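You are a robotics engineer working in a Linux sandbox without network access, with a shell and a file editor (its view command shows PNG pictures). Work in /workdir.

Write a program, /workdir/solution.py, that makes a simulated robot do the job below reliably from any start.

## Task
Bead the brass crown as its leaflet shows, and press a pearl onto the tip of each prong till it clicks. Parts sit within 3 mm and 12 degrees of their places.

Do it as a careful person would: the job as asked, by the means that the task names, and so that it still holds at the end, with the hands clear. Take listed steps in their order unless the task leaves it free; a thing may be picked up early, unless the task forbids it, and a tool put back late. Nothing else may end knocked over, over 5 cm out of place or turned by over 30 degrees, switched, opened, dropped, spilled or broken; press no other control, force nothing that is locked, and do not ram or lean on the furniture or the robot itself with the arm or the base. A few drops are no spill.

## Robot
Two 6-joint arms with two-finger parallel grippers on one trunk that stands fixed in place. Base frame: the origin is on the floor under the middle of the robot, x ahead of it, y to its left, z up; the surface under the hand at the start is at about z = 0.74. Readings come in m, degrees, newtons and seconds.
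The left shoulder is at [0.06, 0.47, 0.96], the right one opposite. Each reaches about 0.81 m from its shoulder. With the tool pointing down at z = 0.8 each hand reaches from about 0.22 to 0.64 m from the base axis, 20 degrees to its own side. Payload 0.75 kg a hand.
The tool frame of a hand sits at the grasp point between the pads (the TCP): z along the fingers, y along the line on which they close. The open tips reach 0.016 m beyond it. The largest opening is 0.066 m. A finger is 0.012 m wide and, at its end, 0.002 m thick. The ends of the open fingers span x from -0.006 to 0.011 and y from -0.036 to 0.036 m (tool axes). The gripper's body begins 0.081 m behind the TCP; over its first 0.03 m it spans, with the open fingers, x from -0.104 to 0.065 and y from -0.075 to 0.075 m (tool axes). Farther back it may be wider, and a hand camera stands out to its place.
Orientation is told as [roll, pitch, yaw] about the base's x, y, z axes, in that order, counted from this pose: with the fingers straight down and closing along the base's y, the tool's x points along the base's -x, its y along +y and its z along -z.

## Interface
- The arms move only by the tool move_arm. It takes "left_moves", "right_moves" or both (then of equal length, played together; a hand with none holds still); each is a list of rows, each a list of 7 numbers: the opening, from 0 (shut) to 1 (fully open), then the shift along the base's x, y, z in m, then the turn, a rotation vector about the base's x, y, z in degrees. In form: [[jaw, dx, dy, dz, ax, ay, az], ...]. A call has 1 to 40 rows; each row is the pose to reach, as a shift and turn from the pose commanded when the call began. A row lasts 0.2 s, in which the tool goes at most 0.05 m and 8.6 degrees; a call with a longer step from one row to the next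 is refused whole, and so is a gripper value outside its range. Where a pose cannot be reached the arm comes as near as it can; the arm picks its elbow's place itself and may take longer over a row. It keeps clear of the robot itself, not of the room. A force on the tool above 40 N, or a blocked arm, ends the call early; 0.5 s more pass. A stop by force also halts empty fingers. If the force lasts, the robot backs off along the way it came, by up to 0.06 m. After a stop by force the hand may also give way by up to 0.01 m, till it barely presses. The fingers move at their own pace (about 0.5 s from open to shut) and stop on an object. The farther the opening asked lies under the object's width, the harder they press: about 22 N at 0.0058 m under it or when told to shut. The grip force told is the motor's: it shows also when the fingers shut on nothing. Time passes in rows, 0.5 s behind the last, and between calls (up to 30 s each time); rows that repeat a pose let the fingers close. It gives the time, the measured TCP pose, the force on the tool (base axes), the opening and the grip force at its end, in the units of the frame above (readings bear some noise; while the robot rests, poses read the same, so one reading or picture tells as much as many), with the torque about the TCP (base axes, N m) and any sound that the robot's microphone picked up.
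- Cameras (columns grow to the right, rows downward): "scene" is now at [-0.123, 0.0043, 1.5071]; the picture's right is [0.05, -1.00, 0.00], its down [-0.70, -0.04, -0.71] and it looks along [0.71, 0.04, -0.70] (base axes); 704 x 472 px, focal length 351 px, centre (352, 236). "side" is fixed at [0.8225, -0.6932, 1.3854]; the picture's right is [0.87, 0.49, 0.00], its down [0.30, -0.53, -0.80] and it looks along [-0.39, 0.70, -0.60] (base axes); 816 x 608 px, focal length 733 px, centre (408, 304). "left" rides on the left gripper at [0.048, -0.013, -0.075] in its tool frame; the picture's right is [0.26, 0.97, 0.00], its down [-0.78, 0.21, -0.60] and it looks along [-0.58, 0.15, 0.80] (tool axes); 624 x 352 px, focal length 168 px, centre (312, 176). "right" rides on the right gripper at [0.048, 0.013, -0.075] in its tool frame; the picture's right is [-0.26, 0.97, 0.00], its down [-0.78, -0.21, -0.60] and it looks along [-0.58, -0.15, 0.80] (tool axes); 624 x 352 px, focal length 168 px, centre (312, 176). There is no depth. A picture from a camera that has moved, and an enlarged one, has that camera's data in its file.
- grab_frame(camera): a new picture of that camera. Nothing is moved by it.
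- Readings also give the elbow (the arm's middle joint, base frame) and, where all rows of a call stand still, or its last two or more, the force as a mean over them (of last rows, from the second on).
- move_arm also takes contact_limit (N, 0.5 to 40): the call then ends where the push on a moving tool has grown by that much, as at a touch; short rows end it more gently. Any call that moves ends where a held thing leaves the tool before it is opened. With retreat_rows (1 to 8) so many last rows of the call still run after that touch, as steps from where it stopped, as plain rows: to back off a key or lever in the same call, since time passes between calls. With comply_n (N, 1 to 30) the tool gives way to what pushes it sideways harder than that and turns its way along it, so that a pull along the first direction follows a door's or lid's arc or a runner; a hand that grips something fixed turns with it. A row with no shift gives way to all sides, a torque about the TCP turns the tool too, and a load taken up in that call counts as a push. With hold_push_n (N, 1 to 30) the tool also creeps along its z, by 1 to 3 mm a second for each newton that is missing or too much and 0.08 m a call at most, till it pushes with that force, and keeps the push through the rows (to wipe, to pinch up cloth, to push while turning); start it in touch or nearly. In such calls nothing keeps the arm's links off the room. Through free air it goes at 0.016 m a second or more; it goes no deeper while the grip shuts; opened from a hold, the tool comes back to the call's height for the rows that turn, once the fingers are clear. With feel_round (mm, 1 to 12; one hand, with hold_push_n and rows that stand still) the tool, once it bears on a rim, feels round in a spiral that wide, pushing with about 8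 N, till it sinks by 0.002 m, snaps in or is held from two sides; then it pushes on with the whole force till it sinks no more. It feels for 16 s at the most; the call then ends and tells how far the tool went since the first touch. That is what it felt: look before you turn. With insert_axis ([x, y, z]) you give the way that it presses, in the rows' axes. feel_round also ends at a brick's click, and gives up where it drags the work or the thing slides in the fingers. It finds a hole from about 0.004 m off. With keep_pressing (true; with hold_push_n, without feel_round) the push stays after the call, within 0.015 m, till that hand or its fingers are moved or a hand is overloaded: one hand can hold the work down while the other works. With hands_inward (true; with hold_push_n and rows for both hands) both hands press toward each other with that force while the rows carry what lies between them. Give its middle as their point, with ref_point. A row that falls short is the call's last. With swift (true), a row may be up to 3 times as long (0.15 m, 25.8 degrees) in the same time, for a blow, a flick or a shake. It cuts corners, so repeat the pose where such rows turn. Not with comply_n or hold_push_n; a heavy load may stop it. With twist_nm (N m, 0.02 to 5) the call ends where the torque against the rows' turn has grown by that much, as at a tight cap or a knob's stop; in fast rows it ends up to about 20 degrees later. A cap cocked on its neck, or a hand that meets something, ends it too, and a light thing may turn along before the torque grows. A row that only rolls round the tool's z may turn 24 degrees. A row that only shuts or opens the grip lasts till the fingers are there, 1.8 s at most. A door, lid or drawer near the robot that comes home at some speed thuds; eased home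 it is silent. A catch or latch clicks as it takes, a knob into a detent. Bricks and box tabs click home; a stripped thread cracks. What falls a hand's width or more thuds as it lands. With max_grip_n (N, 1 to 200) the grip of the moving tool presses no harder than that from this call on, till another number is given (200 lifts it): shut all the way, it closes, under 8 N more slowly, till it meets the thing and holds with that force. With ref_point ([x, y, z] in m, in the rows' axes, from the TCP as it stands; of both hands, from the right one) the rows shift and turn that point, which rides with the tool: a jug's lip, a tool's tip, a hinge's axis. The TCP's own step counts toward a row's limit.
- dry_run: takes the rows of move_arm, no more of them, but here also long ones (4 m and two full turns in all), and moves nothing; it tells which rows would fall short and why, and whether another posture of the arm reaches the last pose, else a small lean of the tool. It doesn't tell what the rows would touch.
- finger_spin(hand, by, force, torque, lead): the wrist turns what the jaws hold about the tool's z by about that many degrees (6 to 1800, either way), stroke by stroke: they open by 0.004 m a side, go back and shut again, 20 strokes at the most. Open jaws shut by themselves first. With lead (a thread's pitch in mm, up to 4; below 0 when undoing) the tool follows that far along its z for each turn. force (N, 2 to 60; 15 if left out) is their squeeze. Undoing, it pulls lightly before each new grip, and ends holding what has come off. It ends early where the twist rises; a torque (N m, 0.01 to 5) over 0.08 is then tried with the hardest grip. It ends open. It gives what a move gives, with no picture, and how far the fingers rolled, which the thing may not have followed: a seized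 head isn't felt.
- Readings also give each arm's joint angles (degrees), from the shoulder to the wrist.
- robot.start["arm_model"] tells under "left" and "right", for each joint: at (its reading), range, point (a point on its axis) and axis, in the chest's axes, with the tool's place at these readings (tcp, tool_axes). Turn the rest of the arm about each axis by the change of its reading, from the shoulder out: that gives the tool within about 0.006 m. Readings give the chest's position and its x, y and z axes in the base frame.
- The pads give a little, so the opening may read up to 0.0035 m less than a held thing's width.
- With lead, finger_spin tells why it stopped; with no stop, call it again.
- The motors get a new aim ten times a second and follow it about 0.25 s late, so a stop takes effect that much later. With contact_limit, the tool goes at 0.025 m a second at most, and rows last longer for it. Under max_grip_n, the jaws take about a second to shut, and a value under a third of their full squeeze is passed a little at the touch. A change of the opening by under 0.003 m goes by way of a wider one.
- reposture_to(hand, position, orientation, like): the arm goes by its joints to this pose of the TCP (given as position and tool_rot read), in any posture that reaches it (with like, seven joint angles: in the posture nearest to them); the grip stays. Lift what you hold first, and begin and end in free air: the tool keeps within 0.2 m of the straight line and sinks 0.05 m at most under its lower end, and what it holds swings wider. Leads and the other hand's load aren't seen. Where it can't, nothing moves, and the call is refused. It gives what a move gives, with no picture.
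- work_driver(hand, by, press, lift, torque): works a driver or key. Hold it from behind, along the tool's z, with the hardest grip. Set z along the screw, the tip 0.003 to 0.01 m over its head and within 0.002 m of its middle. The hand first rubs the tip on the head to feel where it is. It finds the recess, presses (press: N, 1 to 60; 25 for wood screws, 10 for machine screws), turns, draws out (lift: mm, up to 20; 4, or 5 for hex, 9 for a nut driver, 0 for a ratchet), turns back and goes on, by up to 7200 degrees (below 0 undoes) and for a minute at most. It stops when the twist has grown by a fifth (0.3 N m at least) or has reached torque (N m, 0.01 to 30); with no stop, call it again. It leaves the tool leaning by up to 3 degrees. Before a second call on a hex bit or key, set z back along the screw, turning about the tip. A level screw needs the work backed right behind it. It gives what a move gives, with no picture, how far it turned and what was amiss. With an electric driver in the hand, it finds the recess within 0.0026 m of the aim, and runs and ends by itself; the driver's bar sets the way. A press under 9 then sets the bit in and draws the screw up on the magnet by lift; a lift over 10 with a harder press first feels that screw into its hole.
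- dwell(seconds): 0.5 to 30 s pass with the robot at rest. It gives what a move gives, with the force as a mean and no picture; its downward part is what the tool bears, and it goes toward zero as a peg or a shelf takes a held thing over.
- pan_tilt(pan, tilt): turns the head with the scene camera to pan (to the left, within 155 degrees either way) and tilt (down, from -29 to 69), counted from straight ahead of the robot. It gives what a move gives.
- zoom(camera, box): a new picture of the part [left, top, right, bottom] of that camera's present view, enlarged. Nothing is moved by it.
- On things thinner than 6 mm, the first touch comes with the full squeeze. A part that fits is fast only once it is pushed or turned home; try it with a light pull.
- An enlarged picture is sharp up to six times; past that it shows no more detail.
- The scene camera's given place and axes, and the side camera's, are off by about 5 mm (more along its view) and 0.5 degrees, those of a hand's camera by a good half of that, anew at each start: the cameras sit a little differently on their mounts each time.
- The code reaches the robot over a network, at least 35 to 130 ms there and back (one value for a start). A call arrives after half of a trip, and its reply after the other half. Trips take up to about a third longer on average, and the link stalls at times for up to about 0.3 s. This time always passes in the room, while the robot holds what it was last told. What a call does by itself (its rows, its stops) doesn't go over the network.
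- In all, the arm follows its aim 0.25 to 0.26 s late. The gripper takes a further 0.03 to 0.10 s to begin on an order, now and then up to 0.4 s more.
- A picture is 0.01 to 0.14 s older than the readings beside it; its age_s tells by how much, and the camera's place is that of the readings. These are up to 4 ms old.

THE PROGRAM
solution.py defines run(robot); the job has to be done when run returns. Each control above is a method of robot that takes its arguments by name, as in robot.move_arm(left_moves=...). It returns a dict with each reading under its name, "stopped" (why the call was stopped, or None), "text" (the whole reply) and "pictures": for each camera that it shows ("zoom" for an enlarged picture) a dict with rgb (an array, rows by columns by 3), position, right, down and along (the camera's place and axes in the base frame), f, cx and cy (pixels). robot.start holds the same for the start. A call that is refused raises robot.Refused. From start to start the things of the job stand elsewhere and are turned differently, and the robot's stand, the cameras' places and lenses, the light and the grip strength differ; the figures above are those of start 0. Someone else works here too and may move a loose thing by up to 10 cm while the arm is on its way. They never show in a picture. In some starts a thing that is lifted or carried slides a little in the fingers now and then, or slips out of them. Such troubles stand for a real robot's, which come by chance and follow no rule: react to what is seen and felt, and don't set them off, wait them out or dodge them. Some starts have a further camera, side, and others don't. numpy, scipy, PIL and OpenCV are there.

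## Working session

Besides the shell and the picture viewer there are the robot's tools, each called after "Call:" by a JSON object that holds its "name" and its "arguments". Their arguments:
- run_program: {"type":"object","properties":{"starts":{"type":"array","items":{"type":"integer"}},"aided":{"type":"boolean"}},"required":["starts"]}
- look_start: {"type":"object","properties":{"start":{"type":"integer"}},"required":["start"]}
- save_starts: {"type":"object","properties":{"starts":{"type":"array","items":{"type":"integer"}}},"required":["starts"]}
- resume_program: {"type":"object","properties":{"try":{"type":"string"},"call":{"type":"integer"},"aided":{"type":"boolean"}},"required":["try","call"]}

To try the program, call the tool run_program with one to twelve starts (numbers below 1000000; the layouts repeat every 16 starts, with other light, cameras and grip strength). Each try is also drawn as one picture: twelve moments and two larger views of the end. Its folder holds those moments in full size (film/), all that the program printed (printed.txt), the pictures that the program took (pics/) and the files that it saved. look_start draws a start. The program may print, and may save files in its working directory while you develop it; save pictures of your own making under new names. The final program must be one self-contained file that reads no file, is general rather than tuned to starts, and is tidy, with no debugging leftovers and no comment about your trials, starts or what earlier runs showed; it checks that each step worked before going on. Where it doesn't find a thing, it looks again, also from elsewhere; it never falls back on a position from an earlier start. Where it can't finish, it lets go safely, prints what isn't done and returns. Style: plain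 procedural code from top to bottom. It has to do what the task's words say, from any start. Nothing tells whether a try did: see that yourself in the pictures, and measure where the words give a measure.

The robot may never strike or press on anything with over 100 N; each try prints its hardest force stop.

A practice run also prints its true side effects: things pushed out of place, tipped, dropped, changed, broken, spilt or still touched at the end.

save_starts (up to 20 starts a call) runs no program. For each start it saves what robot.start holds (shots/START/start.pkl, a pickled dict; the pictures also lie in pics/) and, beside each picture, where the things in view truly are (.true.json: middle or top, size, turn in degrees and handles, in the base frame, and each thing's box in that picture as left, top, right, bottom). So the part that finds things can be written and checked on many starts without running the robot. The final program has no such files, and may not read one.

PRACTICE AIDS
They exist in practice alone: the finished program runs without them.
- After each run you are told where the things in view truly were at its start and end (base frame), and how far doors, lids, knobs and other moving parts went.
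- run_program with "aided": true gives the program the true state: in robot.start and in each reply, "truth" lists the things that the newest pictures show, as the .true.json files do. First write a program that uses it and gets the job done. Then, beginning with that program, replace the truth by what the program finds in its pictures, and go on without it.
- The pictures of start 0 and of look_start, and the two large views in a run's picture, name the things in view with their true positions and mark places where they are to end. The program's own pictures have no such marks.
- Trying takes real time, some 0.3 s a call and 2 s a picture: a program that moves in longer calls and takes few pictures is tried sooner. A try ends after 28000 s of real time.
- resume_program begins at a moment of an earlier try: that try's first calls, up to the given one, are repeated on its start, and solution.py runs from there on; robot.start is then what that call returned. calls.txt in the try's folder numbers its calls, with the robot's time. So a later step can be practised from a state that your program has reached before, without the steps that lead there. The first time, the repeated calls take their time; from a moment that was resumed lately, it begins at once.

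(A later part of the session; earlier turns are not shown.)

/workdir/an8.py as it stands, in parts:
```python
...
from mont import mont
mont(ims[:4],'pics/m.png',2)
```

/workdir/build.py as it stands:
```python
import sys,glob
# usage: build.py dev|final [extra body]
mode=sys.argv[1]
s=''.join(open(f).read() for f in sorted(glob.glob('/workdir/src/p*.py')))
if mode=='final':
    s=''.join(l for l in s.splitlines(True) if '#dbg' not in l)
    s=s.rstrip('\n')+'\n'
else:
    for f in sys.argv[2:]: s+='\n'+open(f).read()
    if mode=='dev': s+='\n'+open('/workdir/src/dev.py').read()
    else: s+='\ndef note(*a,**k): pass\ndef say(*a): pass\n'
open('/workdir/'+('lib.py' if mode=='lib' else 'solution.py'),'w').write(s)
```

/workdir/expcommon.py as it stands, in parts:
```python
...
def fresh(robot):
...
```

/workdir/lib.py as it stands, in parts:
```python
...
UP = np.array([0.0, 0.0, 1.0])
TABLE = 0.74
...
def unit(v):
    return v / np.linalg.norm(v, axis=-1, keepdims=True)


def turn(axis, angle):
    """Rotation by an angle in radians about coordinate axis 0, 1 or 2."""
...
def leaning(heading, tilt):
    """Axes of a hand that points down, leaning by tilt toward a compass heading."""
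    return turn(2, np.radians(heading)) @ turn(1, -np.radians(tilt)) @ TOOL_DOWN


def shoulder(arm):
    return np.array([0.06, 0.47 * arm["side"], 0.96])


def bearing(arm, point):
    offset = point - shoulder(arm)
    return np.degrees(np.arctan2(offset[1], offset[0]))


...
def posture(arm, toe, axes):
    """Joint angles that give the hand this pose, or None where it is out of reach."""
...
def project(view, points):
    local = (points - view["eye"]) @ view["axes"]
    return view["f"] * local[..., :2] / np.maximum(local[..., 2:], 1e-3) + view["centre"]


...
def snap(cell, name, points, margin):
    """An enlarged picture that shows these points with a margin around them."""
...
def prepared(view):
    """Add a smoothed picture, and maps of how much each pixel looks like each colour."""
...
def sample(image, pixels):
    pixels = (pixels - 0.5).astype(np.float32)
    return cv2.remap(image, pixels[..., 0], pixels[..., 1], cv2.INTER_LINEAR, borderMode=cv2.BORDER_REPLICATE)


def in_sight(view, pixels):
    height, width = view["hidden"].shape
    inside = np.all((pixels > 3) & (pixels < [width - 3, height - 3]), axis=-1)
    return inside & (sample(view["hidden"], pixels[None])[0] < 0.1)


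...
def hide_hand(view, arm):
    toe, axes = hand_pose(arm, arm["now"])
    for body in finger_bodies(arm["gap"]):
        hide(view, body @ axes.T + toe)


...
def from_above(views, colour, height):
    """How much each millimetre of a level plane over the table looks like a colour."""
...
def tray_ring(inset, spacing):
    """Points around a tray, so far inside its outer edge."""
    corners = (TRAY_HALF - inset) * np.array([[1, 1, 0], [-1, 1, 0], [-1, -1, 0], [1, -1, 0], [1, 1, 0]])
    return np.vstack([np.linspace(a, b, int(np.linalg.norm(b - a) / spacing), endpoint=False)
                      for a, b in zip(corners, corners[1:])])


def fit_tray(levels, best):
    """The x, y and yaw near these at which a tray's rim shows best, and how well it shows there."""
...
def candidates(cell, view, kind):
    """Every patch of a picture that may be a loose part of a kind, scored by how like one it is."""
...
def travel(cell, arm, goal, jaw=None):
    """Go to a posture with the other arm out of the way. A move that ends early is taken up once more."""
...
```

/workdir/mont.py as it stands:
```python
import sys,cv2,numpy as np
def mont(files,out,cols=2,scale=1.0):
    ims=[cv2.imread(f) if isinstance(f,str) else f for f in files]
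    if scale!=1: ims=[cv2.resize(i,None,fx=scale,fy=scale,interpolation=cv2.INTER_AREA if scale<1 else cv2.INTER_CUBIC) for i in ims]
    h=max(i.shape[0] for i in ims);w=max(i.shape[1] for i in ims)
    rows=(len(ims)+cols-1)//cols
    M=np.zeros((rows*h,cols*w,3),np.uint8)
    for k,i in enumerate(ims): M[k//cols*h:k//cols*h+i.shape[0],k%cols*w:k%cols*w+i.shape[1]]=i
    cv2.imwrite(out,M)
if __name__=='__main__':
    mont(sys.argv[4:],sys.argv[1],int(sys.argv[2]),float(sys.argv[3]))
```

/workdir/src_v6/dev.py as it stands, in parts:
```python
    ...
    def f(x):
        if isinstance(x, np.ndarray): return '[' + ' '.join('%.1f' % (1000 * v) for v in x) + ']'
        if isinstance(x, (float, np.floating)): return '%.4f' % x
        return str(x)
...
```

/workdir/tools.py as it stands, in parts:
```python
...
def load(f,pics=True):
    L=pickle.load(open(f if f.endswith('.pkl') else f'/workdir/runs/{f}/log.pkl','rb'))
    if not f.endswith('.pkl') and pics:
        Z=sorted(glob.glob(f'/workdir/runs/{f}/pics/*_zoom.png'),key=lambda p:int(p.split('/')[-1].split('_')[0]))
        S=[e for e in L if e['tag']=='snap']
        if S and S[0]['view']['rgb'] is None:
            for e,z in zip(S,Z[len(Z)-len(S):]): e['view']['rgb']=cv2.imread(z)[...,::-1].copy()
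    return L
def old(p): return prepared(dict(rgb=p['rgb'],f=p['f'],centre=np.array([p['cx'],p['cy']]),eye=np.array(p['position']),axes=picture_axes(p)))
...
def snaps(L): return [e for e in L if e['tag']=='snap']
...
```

Call:
{"name": "save_starts", "arguments": {"starts": [239,240,241,242,243,244,245,246,247,248,249,250,251,252,253,254,255,256,257,258]}}

```text
shots/239: start.pkl, pics/000_scene.true.json, pics/000_right.true.json, pics/000_left.true.json, pics/000_side.true.json
shots/240: start.pkl, pics/000_scene.true.json, pics/000_right.true.json, pics/000_left.true.json, pics/000_side.true.json
shots/241: start.pkl, pics/000_scene.true.json, pics/000_right.true.json, pics/000_left.true.json, pics/000_side.true.json
shots/242: start.pkl, pics/000_scene.true.json, pics/000_right.true.json, pics/000_left.true.json, pics/000_side.true.json
shots/243: start.pkl, pics/000_scene.true.json, pics/000_right.true.json, pics/000_left.true.json, pics/000_side.true.json
shots/244: start.pkl, pics/000_scene.true.json, pics/000_right.true.json, pics/000_left.true.json, pics/000_side.true.json
shots/245: start.pkl, pics/000_scene.true.json, pics/000_right.true.json, pics/000_left.true.json, pics/000_side.true.json
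shots/246: start.pkl, pics/000_scene.true.json, pics/000_right.true.json, pics/000_left.true.json, pics/000_side.true.json
shots/247: start.pkl, pics/000_scene.true.json, pics/000_right.true.json, pics/000_left.true.json, pics/000_side.true.json
shots/248: start.pkl, pics/000_scene.true.json, pics/000_right.true.json, pics/000_left.true.json, pics/000_side.true.json
shots/249: start.pkl, pics/000_scene.true.json, pics/000_right.true.json, pics/000_left.true.json, pics/000_side.true.json
shots/250: start.pkl, pics/000_scene.true.json, pics/000_right.true.json, pics/000_left.true.json, pics/000_side.true.json
shots/251: start.pkl, pics/000_scene.true.json, pics/000_right.true.json, pics/000_left.true.json, pics/000_side.true.json
shots/252: start.pkl, pics/000_scene.true.json, pics/000_right.true.json, pics/000_left.true.json, pics/000_side.true.json
shots/253: start.pkl, pics/000_scene.true.json, pics/000_right.true.json, pics/000_left.true.json, pics/000_side.true.json
shots/254: start.pkl, pics/000_scene.true.json, pics/000_right.true.json, pics/000_left.true.json, pics/000_side.true.json
shots/255: start.pkl, pics/000_scene.true.json, pics/000_right.true.json, pics/000_left.true.json, pics/000_side.true.json
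shots/256: start.pkl, pics/000_scene.true.json, pics/000_right.true.json, pics/000_left.true.json, pics/000_side.true.json
shots/257: start.pkl, pics/000_scene.true.json, pics/000_right.true.json, pics/000_left.true.json, pics/000_side.true.json
shots/258: start.pkl, pics/000_scene.true.json, pics/000_right.true.json, pics/000_left.true.json, pics/000_side.true.json
```

Call:
{"name": "save_starts", "arguments": {"starts": [259,260,261,262,263,264,265,266,267,268,269,270,271,272,273,274,275,276,277,278]}}

```text
shots/259: start.pkl, pics/000_scene.true.json, pics/000_right.true.json, pics/000_left.true.json, pics/000_side.true.json
shots/260: start.pkl, pics/000_scene.true.json, pics/000_right.true.json, pics/000_left.true.json, pics/000_side.true.json
shots/261: start.pkl, pics/000_scene.true.json, pics/000_right.true.json, pics/000_left.true.json, pics/000_side.true.json
shots/262: start.pkl, pics/000_scene.true.json, pics/000_right.true.json, pics/000_left.true.json, pics/000_side.true.json
shots/263: start.pkl, pics/000_scene.true.json, pics/000_right.true.json, pics/000_left.true.json, pics/000_side.true.json
shots/264: start.pkl, pics/000_scene.true.json, pics/000_right.true.json, pics/000_left.true.json, pics/000_side.true.json
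shots/265: start.pkl, pics/000_scene.true.json, pics/000_right.true.json, pics/000_left.true.json, pics/000_side.true.json
shots/266: start.pkl, pics/000_scene.true.json, pics/000_right.true.json, pics/000_left.true.json, pics/000_side.true.json
shots/267: start.pkl, pics/000_scene.true.json, pics/000_right.true.json, pics/000_left.true.json, pics/000_side.true.json
shots/268: start.pkl, pics/000_scene.true.json, pics/000_right.true.json, pics/000_left.true.json, pics/000_side.true.json
shots/269: start.pkl, pics/000_scene.true.json, pics/000_right.true.json, pics/000_left.true.json, pics/000_side.true.json
shots/270: start.pkl, pics/000_scene.true.json, pics/000_right.true.json, pics/000_left.true.json, pics/000_side.true.json
shots/271: start.pkl, pics/000_scene.true.json, pics/000_right.true.json, pics/000_left.true.json, pics/000_side.true.json
shots/272: start.pkl, pics/000_scene.true.json, pics/000_right.true.json, pics/000_left.true.json, pics/000_side.true.json
shots/273: start.pkl, pics/000_scene.true.json, pics/000_right.true.json, pics/000_left.true.json, pics/000_side.true.json
shots/274: start.pkl, pics/000_scene.true.json, pics/000_right.true.json, pics/000_left.true.json, pics/000_side.true.json
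shots/275: start.pkl, pics/000_scene.true.json, pics/000_right.true.json, pics/000_left.true.json, pics/000_side.true.json
shots/276: start.pkl, pics/000_scene.true.json, pics/000_right.true.json, pics/000_left.true.json, pics/000_side.true.json
shots/277: start.pkl, pics/000_scene.true.json, pics/000_right.true.json, pics/000_left.true.json, pics/000_side.true.json
shots/278: start.pkl, pics/000_scene.true.json, pics/000_right.true.json, pics/000_left.true.json, pics/000_side.true.json
```

```bash
cd /workdir && ls -d runs/06*; cat > t46.py <<'E'
from tools import *
rows=[]
for s in [26]+list(range(200,279)):
    st=pickle.load(open(f'shots/{s}/start.pkl','rb')); r=[s]
    for c in ('scene','left','right'):
        v=old(st['pictures'][c])
        g=np.array(list(itertools.product(np.arange(0.28,0.42,0.01),np.arange(-0.3,0.3,0.01),[0.74])))
        px=project(v,g); ok=in_sight(v,px); col=sample(v['smooth'],px[None])[0][ok]
        col=col[col.mean(1)>0.6*np.percentile(col.mean(1),90)]
        m=np.median(col,0); r+=[np.percentile(col.min(1),90),m[1],100*m[0]/m[2]]
    rows.append(r)
rows=np.array(rows); pickle.dump(rows,open('light.pkl','wb'))
for k,n in enumerate(['S hi','S g','S r/b','L hi','L g','L r/b','R hi','R g','R r/b']):
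    o=rows[np.argsort(rows[:,k+1])]
    print(n,' '.join('%d:%d'%(a[0],a[k+1]) for a in o[:4]),'.. med %d ..'%np.median(rows[:,k+1]),' '.join('%d:%d'%(a[0],a[k+1]) for a in o[-9:]))
E
python3 t46.py
```

```text
runs/061_start26
S hi 262:134 266:135 263:141 240:141 .. med 178 .. 222:224 236:230 247:230 242:232 252:232 271:235 248:254 26:254 213:254
S g 200:126 262:128 266:144 276:154 .. med 194 .. 236:235 204:238 227:241 223:241 242:247 271:252 248:254 26:254 213:254
S r/b 259:80 246:80 231:81 228:82 .. med 95 .. 236:104 242:105 204:105 230:106 240:107 202:108 258:108 244:109 245:109
L hi 266:105 210:142 254:146 246:148 .. med 180 .. 211:222 242:223 220:227 204:230 26:233 236:234 252:238 214:241 271:253
L g 266:113 200:132 210:154 230:157 .. med 192 .. 223:231 213:232 242:238 220:242 204:247 211:251 26:252 271:254 214:254
L r/b 255:81 251:82 205:84 231:84 .. med 96 .. 270:105 204:105 220:105 208:105 202:106 264:106 216:108 245:108 258:114
R hi 200:131 255:141 266:142 235:142 .. med 184 .. 208:214 204:216 239:221 242:222 252:227 248:233 223:244 236:253 271:254
R g 200:115 277:144 266:151 201:154 .. med 199 .. 26:224 265:226 213:227 204:230 242:236 248:250 236:252 223:254 271:254
R r/b 235:75 217:80 224:82 246:85 .. med 96 .. 230:103 208:103 204:103 209:105 256:105 202:105 242:106 216:107 258:111
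```

```bash
cd /workdir && python3 - <<'E'
from tools import *
ims=[]
for s in [271,248,236,214,258,235]:
    st=pickle.load(open(f'shots/{s}/start.pkl','rb'))
    for c in ('scene','right','left'):
        im=st['pictures'][c]['rgb'][...,::-1]
        if c=='scene':
            v=old(st['pictures']['scene']); p=project(v,np.array([0.5,0,0.75])).astype(int); im=im[max(0,p[1]-90):p[1]+90,max(0,p[0]-170):p[0]+170]
        im=cv2.resize(im,(500,270)); cv2.putText(im,str(s),(3,14),0,0.5,(0,0,255),2); ims.append(im)
mont(ims,'pics/m.png',3)
E
```

```text
(no output)
```

View /workdir/pics/m.png

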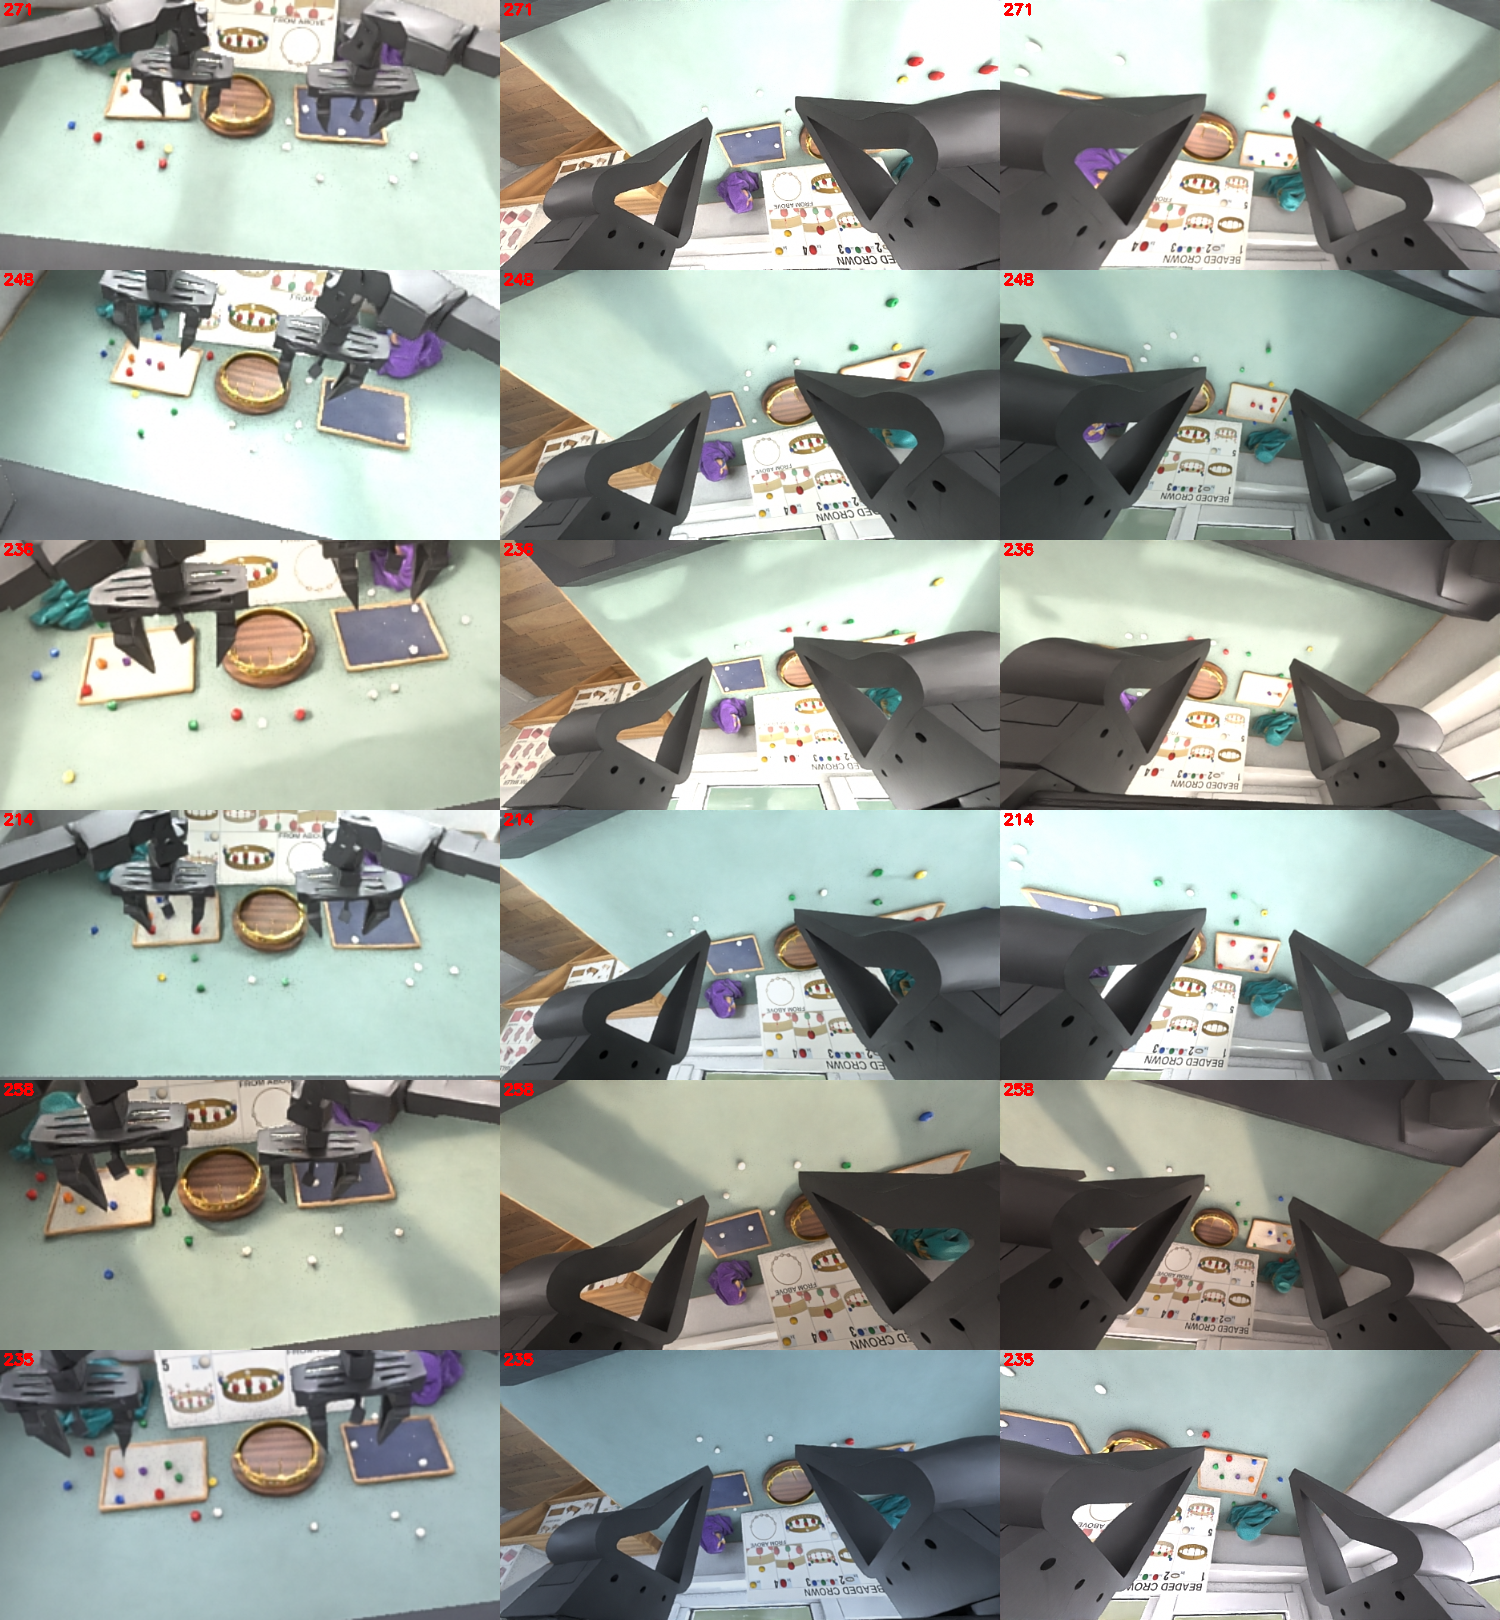

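```bash
cd /workdir && cat > expU.py <<'E'
def run(robot):
    cell = fresh(robot)
    for arm, (x, y) in itertools.product(cell["arms"].values(), ((0.63, 0.12), (0.63, 0.38), (0.42, 0.38), (0.42, 0.12))):
        place = np.array([x, y * arm["side"], TABLE])
        toe = place - 0.19 * unit((place - shoulder(arm)) * [1, 1, 0]) + 0.15 * UP
        joints = posture(arm, toe, leaning(bearing(arm, place), -10))
        if joints is not None and travel(cell, arm, joints, 1):
            view = snap(cell, arm["name"], place, 0.14)
E
python3 build.py dev expcommon.py expU.py
```

```text
(no output)
```

Call:
{"name": "run_program", "arguments": {"starts": [26,213,248,271], "aided": true}}

```text
start 26: the program ran to its end; ended at 74 s after 35 calls; force stops 0; side effects: none; picture: runs/065_start26/film.png
truly, at the start (base frame, m): blue crown bead middle [0.701, 0.291, 0.747], turned 83.0 degrees; green crown bead middle [0.53, 0.299, 0.753], turned 48.0 degrees; red crown bead middle [0.415, 0.012, 0.749], turned -14.0 degrees; green crown bead middle [0.429, 0.387, 0.747], turned 77.0 degrees; red crown bead middle [0.619, 0.272, 0.756], turned -94.0 degrees; yellow crown bead middle [0.567, 0.447, 0.745], turned 105.0 degrees; red crown bead middle [0.635, 0.449, 0.749], turned -78.0 degrees; green crown bead middle [0.41, 0.051, 0.747], turned 117.0 degrees; blue crown bead middle [0.433, 0.263, 0.747], turned -119.0 degrees; pearl middle [0.572, -0.076, 0.747], turned -66.0 degrees; pearl middle [0.352, -0.129, 0.747], turned 24.0 degrees; pearl middle [0.503, -0.376, 0.747], turned -73.0 degrees; pearl middle [0.583, -0.346, 0.747], turned -137.0 degrees; pearl middle [0.614, -0.211, 0.753], turned -114.0 degrees; pearl middle [0.452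, -0.285, 0.747], turned -67.0 degrees; pearl middle [0.525, -0.259, 0.753], turned 11.0 degrees
truly, at the end (base frame, m): blue crown bead middle [0.701, 0.291, 0.747], turned 83.0 degrees; green crown bead middle [0.53, 0.299, 0.753], turned 48.0 degrees; red crown bead middle [0.415, 0.012, 0.749], turned -14.0 degrees; green crown bead middle [0.429, 0.387, 0.747], turned 77.0 degrees; red crown bead middle [0.619, 0.272, 0.756], turned -94.0 degrees; yellow crown bead middle [0.567, 0.447, 0.745], turned 105.0 degrees; red crown bead middle [0.635, 0.449, 0.749], turned -78.0 degrees; green crown bead middle [0.41, 0.051, 0.747], turned 117.0 degrees; blue crown bead middle [0.433, 0.263, 0.747], turned -119.0 degrees; pearl middle [0.572, -0.076, 0.747], turned -66.0 degrees; pearl middle [0.352, -0.129, 0.747], turned 24.0 degrees; pearl middle [0.503, -0.376, 0.747], turned -73.0 degrees; pearl middle [0.583, -0.346, 0.747], turned -137.0 degrees; pearl middle [0.614, -0.211, 0.753], turned -114.0 degrees; pearl middle [0.452, -0.285, 0.747], turned -67.0 degrees; pearl middle [0.525, -0.259, 0.753], turned 11.0 degrees
wall 71 cpu 10

start 213: the program ran to its end; ended at 71 s after 35 calls; force stops 0; side effects: none; picture: runs/065_start213/film.png
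truly, at the start (base frame, m): blue crown bead middle [0.432, 0.099, 0.747], turned 105.0 degrees; green crown bead middle [0.449, -0.008, 0.747], turned 128.0 degrees; red crown bead middle [0.339, 0.136, 0.749], turned -117.0 degrees; green crown bead middle [0.546, 0.389, 0.747], turned 155.0 degrees; red crown bead middle [0.526, 0.256, 0.756], turned 54.0 degrees; yellow crown bead middle [0.446, -0.067, 0.745], turned -52.0 degrees; red crown bead middle [0.598, 0.338, 0.749], turned 74.0 degrees; green crown bead middle [0.439, 0.146, 0.747], turned -96.0 degrees; blue crown bead middle [0.477, 0.357, 0.747], turned -35.0 degrees; pearl middle [0.451, -0.427, 0.747], turned -97.0 degrees; pearl middle [0.525, -0.439, 0.747], turned 62.0 degrees; pearl middle [0.566, -0.431, 0.747], turned 44.0 degrees; pearl middle [0.408, -0.133, 0.747], turned 129.0 degrees; pearl middle [0.349, -0.256, 0.747], turned 147.0 degrees; pearl middle [0.44, -0.186, 0.747], turned -72.0 degrees; pearl middle [0.659, -0.17, 0.747], turned -122.0 degrees
truly, at the end (base frame, m): blue crown bead middle [0.432, 0.099, 0.747], turned 105.0 degrees; green crown bead middle [0.449, -0.008, 0.747], turned 128.0 degrees; red crown bead middle [0.339, 0.136, 0.749], turned -117.0 degrees; green crown bead middle [0.546, 0.389, 0.747], turned 155.0 degrees; red crown bead middle [0.526, 0.256, 0.756], turned 54.0 degrees; yellow crown bead middle [0.446, -0.067, 0.745], turned -52.0 degrees; red crown bead middle [0.598, 0.338, 0.749], turned 74.0 degrees; green crown bead middle [0.439, 0.146, 0.747], turned -96.0 degrees; blue crown bead middle [0.477, 0.357, 0.747], turned -35.0 degrees; pearl middle [0.451, -0.427, 0.747], turned -97.0 degrees; pearl middle [0.525, -0.439, 0.747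], turned 62.0 degrees; pearl middle [0.566, -0.431, 0.747], turned 44.0 degrees; pearl middle [0.408, -0.133, 0.747], turned 129.0 degrees; pearl middle [0.349, -0.256, 0.747], turned 147.0 degrees; pearl middle [0.44, -0.186, 0.747], turned -72.0 degrees; pearl middle [0.659, -0.17, 0.747], turned -122.0 degrees
wall 64 cpu 9

start 248: the program ran to its end; ended at 74 s after 35 calls; force stops 0; side effects: none; picture: runs/065_start248/film.png
truly, at the start (base frame, m): blue crown bead middle [0.664, 0.264, 0.747], turned 135.0 degrees; green crown bead middle [0.362, 0.22, 0.747], turned 166.0 degrees; red crown bead middle [0.521, 0.297, 0.755], turned 75.0 degrees; green crown bead middle [0.439, 0.162, 0.747], turned -133.0 degrees; red crown bead middle [0.633, 0.119, 0.749], turned 39.0 degrees; yellow crown bead middle [0.467, 0.267, 0.745], turned -75.0 degrees; red crown bead middle [0.562, 0.229, 0.755], turned 61.0 degrees; green crown bead middle [0.617, 0.379, 0.747], turned -129.0 degrees; blue crown bead middle [0.572, 0.385, 0.747], turned 163.0 degrees; pearl middle [0.477, -0.12, 0.747], turned -17.0 degrees; pearl middle [0.437, 0.027, 0.747], turned -40.0 degrees; pearl middle [0.61, -0.189, 0.753], turned -177.0 degrees; pearl middle [0.434, -0.102, 0.747], turned -56.0 degrees; pearl middle [0.386, -0.029, 0.747], turned 170.0 degrees; pearl middle [0.498, -0.341, 0.753], turned -62.0 degrees; pearl middle [0.616, -0.13, 0.747], turned -144.0 degrees
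truly, at the end (base frame, m): blue crown bead middle [0.664, 0.264, 0.747], turned 135.0 degrees; green crown bead middle [0.362, 0.22, 0.747], turned 166.0 degrees; red crown bead middle [0.521, 0.297, 0.755], turned 75.0 degrees; green crown bead middle [0.439, 0.162, 0.747], turned -133.0 degrees; red crown bead middle [0.633, 0.119, 0.749], turned 39.0 degrees; yellow crown bead middle [0.467, 0.267, 0.745], turned -75.0 degrees; red crown bead middle [0.562, 0.229, 0.755], turned 61.0 degrees; green crown bead middle [0.617, 0.379, 0.747], turned -129.0 degrees; blue crown bead middle [0.572, 0.385, 0.747], turned 163.0 degrees; pearl middle [0.477, -0.12, 0.747], turned -17.0 degrees; pearl middle [0.437, 0.027, 0.747], turned -40.0 degrees; pearl middle [0.61, -0.189, 0.753], turned -177.0 degrees; pearl middle [0.434, -0.102, 0.747], turned -56.0 degrees; pearl middle [0.386, -0.029, 0.747], turned 170.0 degrees; pearl middle [0.498, -0.341, 0.753], turned -62.0 degrees; pearl middle [0.616, -0.13, 0.747], turned -144.0 degrees
wall 70 cpu 11

start 271: the program ran to its end; ended at 76 s after 35 calls; force stops 0; side effects: none; picture: runs/065_start271/film.png
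truly, at the start (base frame, m): blue crown bead middle [0.627, 0.201, 0.753], turned 136.0 degrees; green crown bead middle [0.634, 0.332, 0.753], turned -152.0 degrees; red crown bead middle [0.392, 0.193, 0.749], turned -83.0 degrees; green crown bead middle [0.645, 0.249, 0.753], turned -6.0 degrees; red crown bead middle [0.446, 0.353, 0.749], turned 90.0 degrees; yellow crown bead middle [0.432, 0.189, 0.745], turned -155.0 degrees; red crown bead middle [0.436, 0.252, 0.749], turned 82.0 degrees; green crown bead middle [0.65, 0.378, 0.747], turned -120.0 degrees; blue crown bead middle [0.474, 0.424, 0.747], turned -93.0 degrees; pearl middle [0.462, -0.068, 0.747], turned 49.0 degrees; pearl middle [0.532, -0.074, 0.747], turned 58.0 degrees; pearl middle [0.39, -0.134, 0.747], turned 98.0 degrees; pearl middle [0.508, -0.191, 0.753], turned -21.0 degrees; pearl middle [0.57, -0.114, 0.753], turned 165.0 degrees; pearl middle [0.4, -0.283, 0.747], turned -171.0 degrees; pearl middle [0.461, -0.339, 0.747], turned -87.0 degrees
truly, at the end (base frame, m): blue crown bead middle [0.627, 0.201, 0.753], turned 136.0 degrees; green crown bead middle [0.634, 0.332, 0.753], turned -152.0 degrees; red crown bead middle [0.392, 0.193, 0.749], turned -83.0 degrees; green crown bead middle [0.645, 0.249, 0.753], turned -6.0 degrees; red crown bead middle [0.446, 0.353, 0.749], turned 90.0 degrees; yellow crown bead middle [0.432, 0.189, 0.745], turned -155.0 degrees; red crown bead middle [0.436, 0.252, 0.749], turned 82.0 degrees; green crown bead middle [0.65, 0.378, 0.747], turned -120.0 degrees; blue crown bead middle [0.474, 0.424, 0.747], turned -93.0 degrees; pearl middle [0.462, -0.068, 0.747], turned 49.0 degrees; pearl middle [0.532, -0.074, 0.747], turned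 58.0 degrees; pearl middle [0.39, -0.134, 0.747], turned 98.0 degrees; pearl middle [0.508, -0.191, 0.753], turned -21.0 degrees; pearl middle [0.57, -0.114, 0.753], turned 165.0 degrees; pearl middle [0.4, -0.283, 0.747], turned -171.0 degrees; pearl middle [0.461, -0.339, 0.747], turned -87.0 degrees
wall 71 cpu 11
```

```bash
cd /workdir && cat > t47.py <<'E'
from tools import *
import sys
ims=[]
for d in sorted(glob.glob('runs/065*')):
    L=load(d[5:]); S=snaps(L); cell=pickle.load(open(d+'/cell.pkl','rb'))
    T={}
    for e in S:
        for t in e['truth'] or []: T[tuple(np.round(t['centre'],2))]=t
    T=list(T.values())
    def err(p):
        c=[np.array(t['centre'])-p['foot'] for t in T if t['name'].startswith(p['kind'])]
        if not c: return '?'
        e=min(c,key=np.linalg.norm)[:2]*1000
        return '%d,%d'%tuple(e) if np.linalg.norm(e)<30 else 'X(%d,%d)'%tuple(p['foot'][:2]*1000)
    print('==',d,[round(float(e['best']),2) for e in L if e['tag']=='trays'],[round(e['share'],2) for e in L if e['tag']=='crownfit'])
    print(' head',' '.join('%s%d:%s'%(p['kind'][:2],100*p['score'],err(p)) for p in cell['parts'] if p['kind'] in('pearl','yellow')))
    for e in S[-8:]:
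        v=prepared(e['view']); hide_hand(v,e['arm'])
        print(' ',e['name'][0],' '.join('%s%d:%s'%(p['kind'][:2],100*p['score'],err(p)) for k in('pearl','yellow') for p in candidates(cell,v,k) if p['score']>0.3))
    ims+=[cv2.resize(e['view']['rgb'][...,::-1],(470,280)) for e in [S[5],S[6],S[-2],S[-1]]]
mont(ims,'pics/m.png',4)
E
python3 t47.py
```

```text
== runs/065_start213 [0.61, 0.28] [0.74, 0.79, 0.78, 0.7]
 head pe81:1,0 pe53:1,-1 pe43:1,0 pe32:X(536,-113) pe29:X(568,-127) pe26:X(567,25)
  l ye31:X(507,-25)
  l pe32:X(729,215) pe33:X(569,205)
  l pe33:X(378,163)
  l 
  r pe36:X(533,81) pe73:-12,16 pe53:X(710,-339)
  r pe72:-4,15 pe72:-3,14 pe31:X(607,-171)
  r pe45:X(381,-171) pe63:-13,20 pe66:-14,21 pe55:-9,18
  r pe45:X(280,38) pe70:X(690,-183) pe65:-15,10 pe63:-12,10 pe61:-14,10 pe41:X(552,-319) ye60:-14,12
== runs/065_start248 [0.55, 0.29] [0.75, 0.77, 0.77, 0.68]
 head pe82:-10,-4 pe81:-11,-2 pe80:-4,-5 pe77:-5,-4 pe54:-5,-3 ye33:-2,-3 pe25:X(516,-30)
  l 
  l 
  l pe31:X(391,159)
  l pe41:X(574,330) pe70:X(483,-159) pe72:-1,21 pe30:X(549,-96)
  r pe79:-9,-15 pe74:-4,-14 pe31:X(527,44)
  r 
  r pe74:-20,-19 pe34:-2,-5
  r pe34:X(286,48) pe70:1,-11 pe30:X(290,65) pe75:-7,-13 pe74:-1,-12 pe45:-1,-13 pe53:-2,-16
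== runs/065_start26 [0.59, 0.39] [0.7, 0.78, 0.82, 0.77]
 head pe83:2,9 pe82:1,9 pe74:8,7 pe68:6,7 pe58:7,7 ye53:3,9
  l pe49:23,14
  l pe44:X(630,153) ye43:-6,15
  l ye43:-4,15
  l pe30:X(298,-74) pe37:X(546,309)
  r pe79:7,-9 pe76:4,-14 pe80:8,-12 pe67:9,-21
  r pe39:X(600,-166) pe75:5,-18 pe69:0,-21
  r pe39:X(370,-172) pe71:X(541,-222) pe71:0,-22 pe66:-2,-28 pe67:-5,-24 pe34:X(635,-168)
  r pe39:X(275,36) pe37:8,-10 pe77:5,-10 pe76:3,-13 pe66:7,-17 pe66:12,-14 pe76:11,-8 pe36:X(650,-231) pe36:X(393,51)
== runs/065_start271 [0.77, 0.74] [0.75, 0.76, 0.81, 0.79]
 head pe83:-10,2 pe81:-9,2 pe75:-9,2 pe74:-11,3 pe74:-9,3 pe73:-9,3 pe72:-12,3 ye47:-7,3
  l pe35:X(715,-117)
  l 
  l 
  l pe70:7,10 pe64:6,11 pe31:X(281,-50) pe31:X(620,222) ye41:6,9
  r pe84:-4,0 pe82:-3,0 pe74:-3,0
  r 
  r pe67:-6,0 pe67:-6,0
  r pe82:-3,-1 pe76:-2,-1 pe73:-4,-2 pe70:-4,-1 pe70:-3,0
```

View /workdir/pics/m.png

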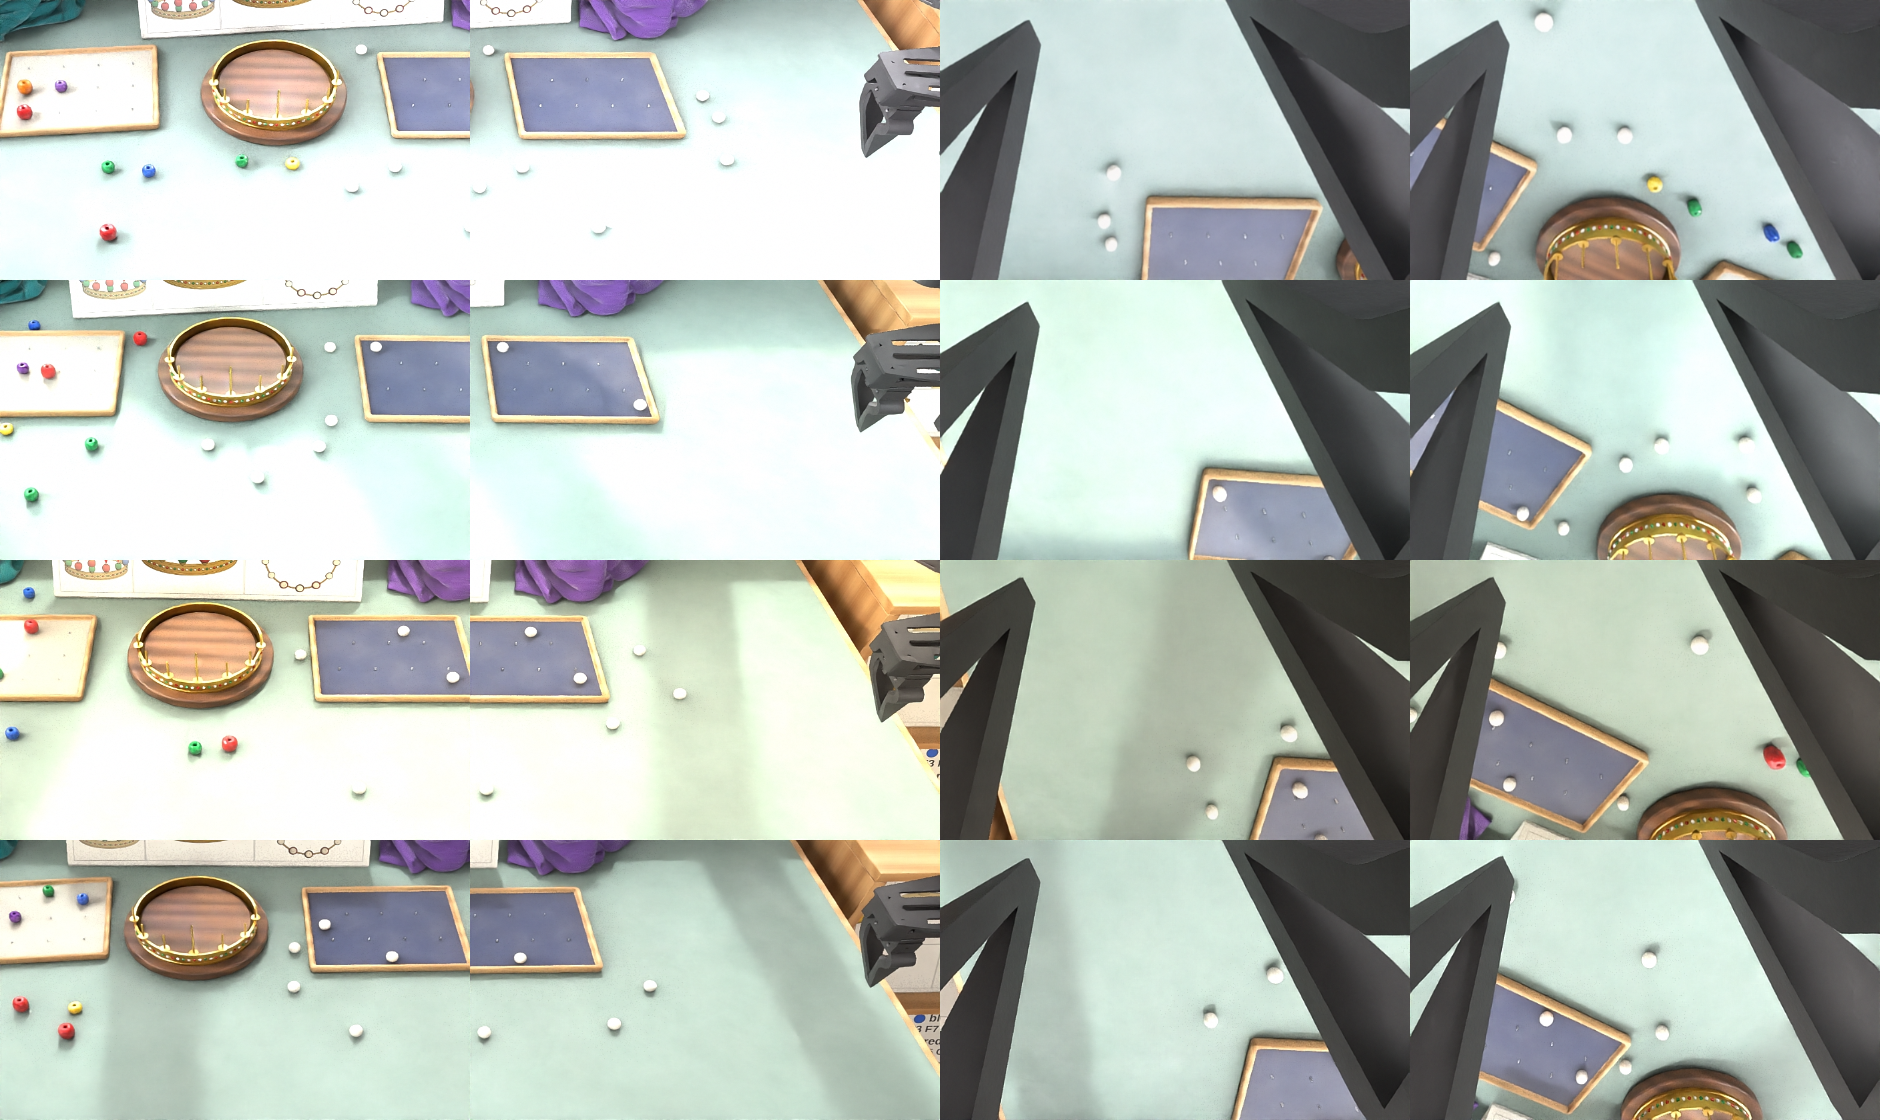

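```bash
cd /workdir && cat > t48.py <<'E'
from tools import *
import sys
ims=[];big=[]
for d in sorted(glob.glob('runs/065*'))[:3]:
    L=load(d[5:]); S=snaps(L); cell=pickle.load(open(d+'/cell.pkl','rb'))
    views=[prepared(e['view']) for e in S[4:7]]
    T=S[5]['truth']
    off=np.median([min([np.array(t['centre'])-p['foot'] for t in T],key=np.linalg.norm) for p in cell['parts']],0)*[1,1,0]
    for t in T:
        if t['name'][:2] in('pe','ye'):
            c=np.array(t['centre'])-off; v=views[0 if c[1]>0.19 else 1 if c[1]>-0.19 else 2]; p=project(v,c)
            ims.append(cv2.resize(cv2.getRectSubPix(v['rgb'][...,::-1].copy(),(50,50),tuple(map(float,p))),(200,200),interpolation=cv2.INTER_CUBIC))
    levels = [(cv2.GaussianBlur(from_above(views, "wood", height), (0, 0), 1), tray_ring(inset, 0.008))
              for height, inset in ((0.002, 0.001), (0.011, 0.0015), (0.011, 0.0065))]
    fits=[fit_tray(levels,np.r_[cell['stand'][0],cell['stand'][1]-0.25,t]) for t in (0,.6,-.6,1.2,-1.2)]
    print([(f[0].round(3).tolist(),round(float(f[1]),2)) for f in fits])
    (x,y,yaw),s=max(fits,key=lambda f:f[1]); v=views[2]
    im=cv2.resize(v['rgb'][...,::-1],None,fx=2,fy=2)
    for p in project(v,tray_ring(0.004,0.02)@turn(2,yaw).T+[x,y,TABLE+0.012]): cv2.circle(im,tuple((2*p).astype(int)),2,(0,0,255),-1)
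    c=2*project(v,np.array([x,y,TABLE])); big.append(cv2.resize(cv2.getRectSubPix(im,(750,420),tuple(map(float,c))),(533,300)))
    print(sample(v['smooth'],project(v,tray_ring(0.004,0.08)@turn(2,yaw).T+[x,y,TABLE+0.012])[None])[0].round().astype(int).tolist())
cv2.imwrite('pics/m.png',np.vstack([np.hstack(ims[i:i+8])[:,:1599] for i in (0,8,16)]+[np.hstack(big)]))
E
python3 t48.py
```

```text
[([0.56, -0.216, 0.032], 0.28), ([0.564, -0.216, 0.244], 0.2), ([0.57, -0.216, -0.244], 0.2), ([0.58, -0.269, 1.556], 0.16), ([0.58, -0.269, -1.556], 0.16)]
[[182, 198, 194], [224, 245, 240], [240, 200, 152], [252, 233, 175], [252, 227, 173], [235, 217, 191]]
[([0.554, -0.256, -0.006], 0.29), ([0.551, -0.161, 0.244], 0.19), ([0.565, -0.169, -0.244], 0.18), ([0.54, -0.242, 1.556], 0.19), ([0.54, -0.242, -1.556], 0.18)]
[[253, 242, 183], [245, 207, 150], [249, 210, 150], [200, 185, 149], [255, 250, 188], [251, 220, 166]]
[([0.556, -0.203, 0.0], 0.39), ([0.552, -0.123, 0.244], 0.29), ([0.56, -0.134, -0.244], 0.26), ([0.54, -0.182, 1.556], 0.25), ([0.539, -0.184, -1.556], 0.24)]
[[244, 188, 125], [234, 189, 121], [252, 208, 135], [234, 247, 218], [221, 234, 205], [251, 203, 134]]
```

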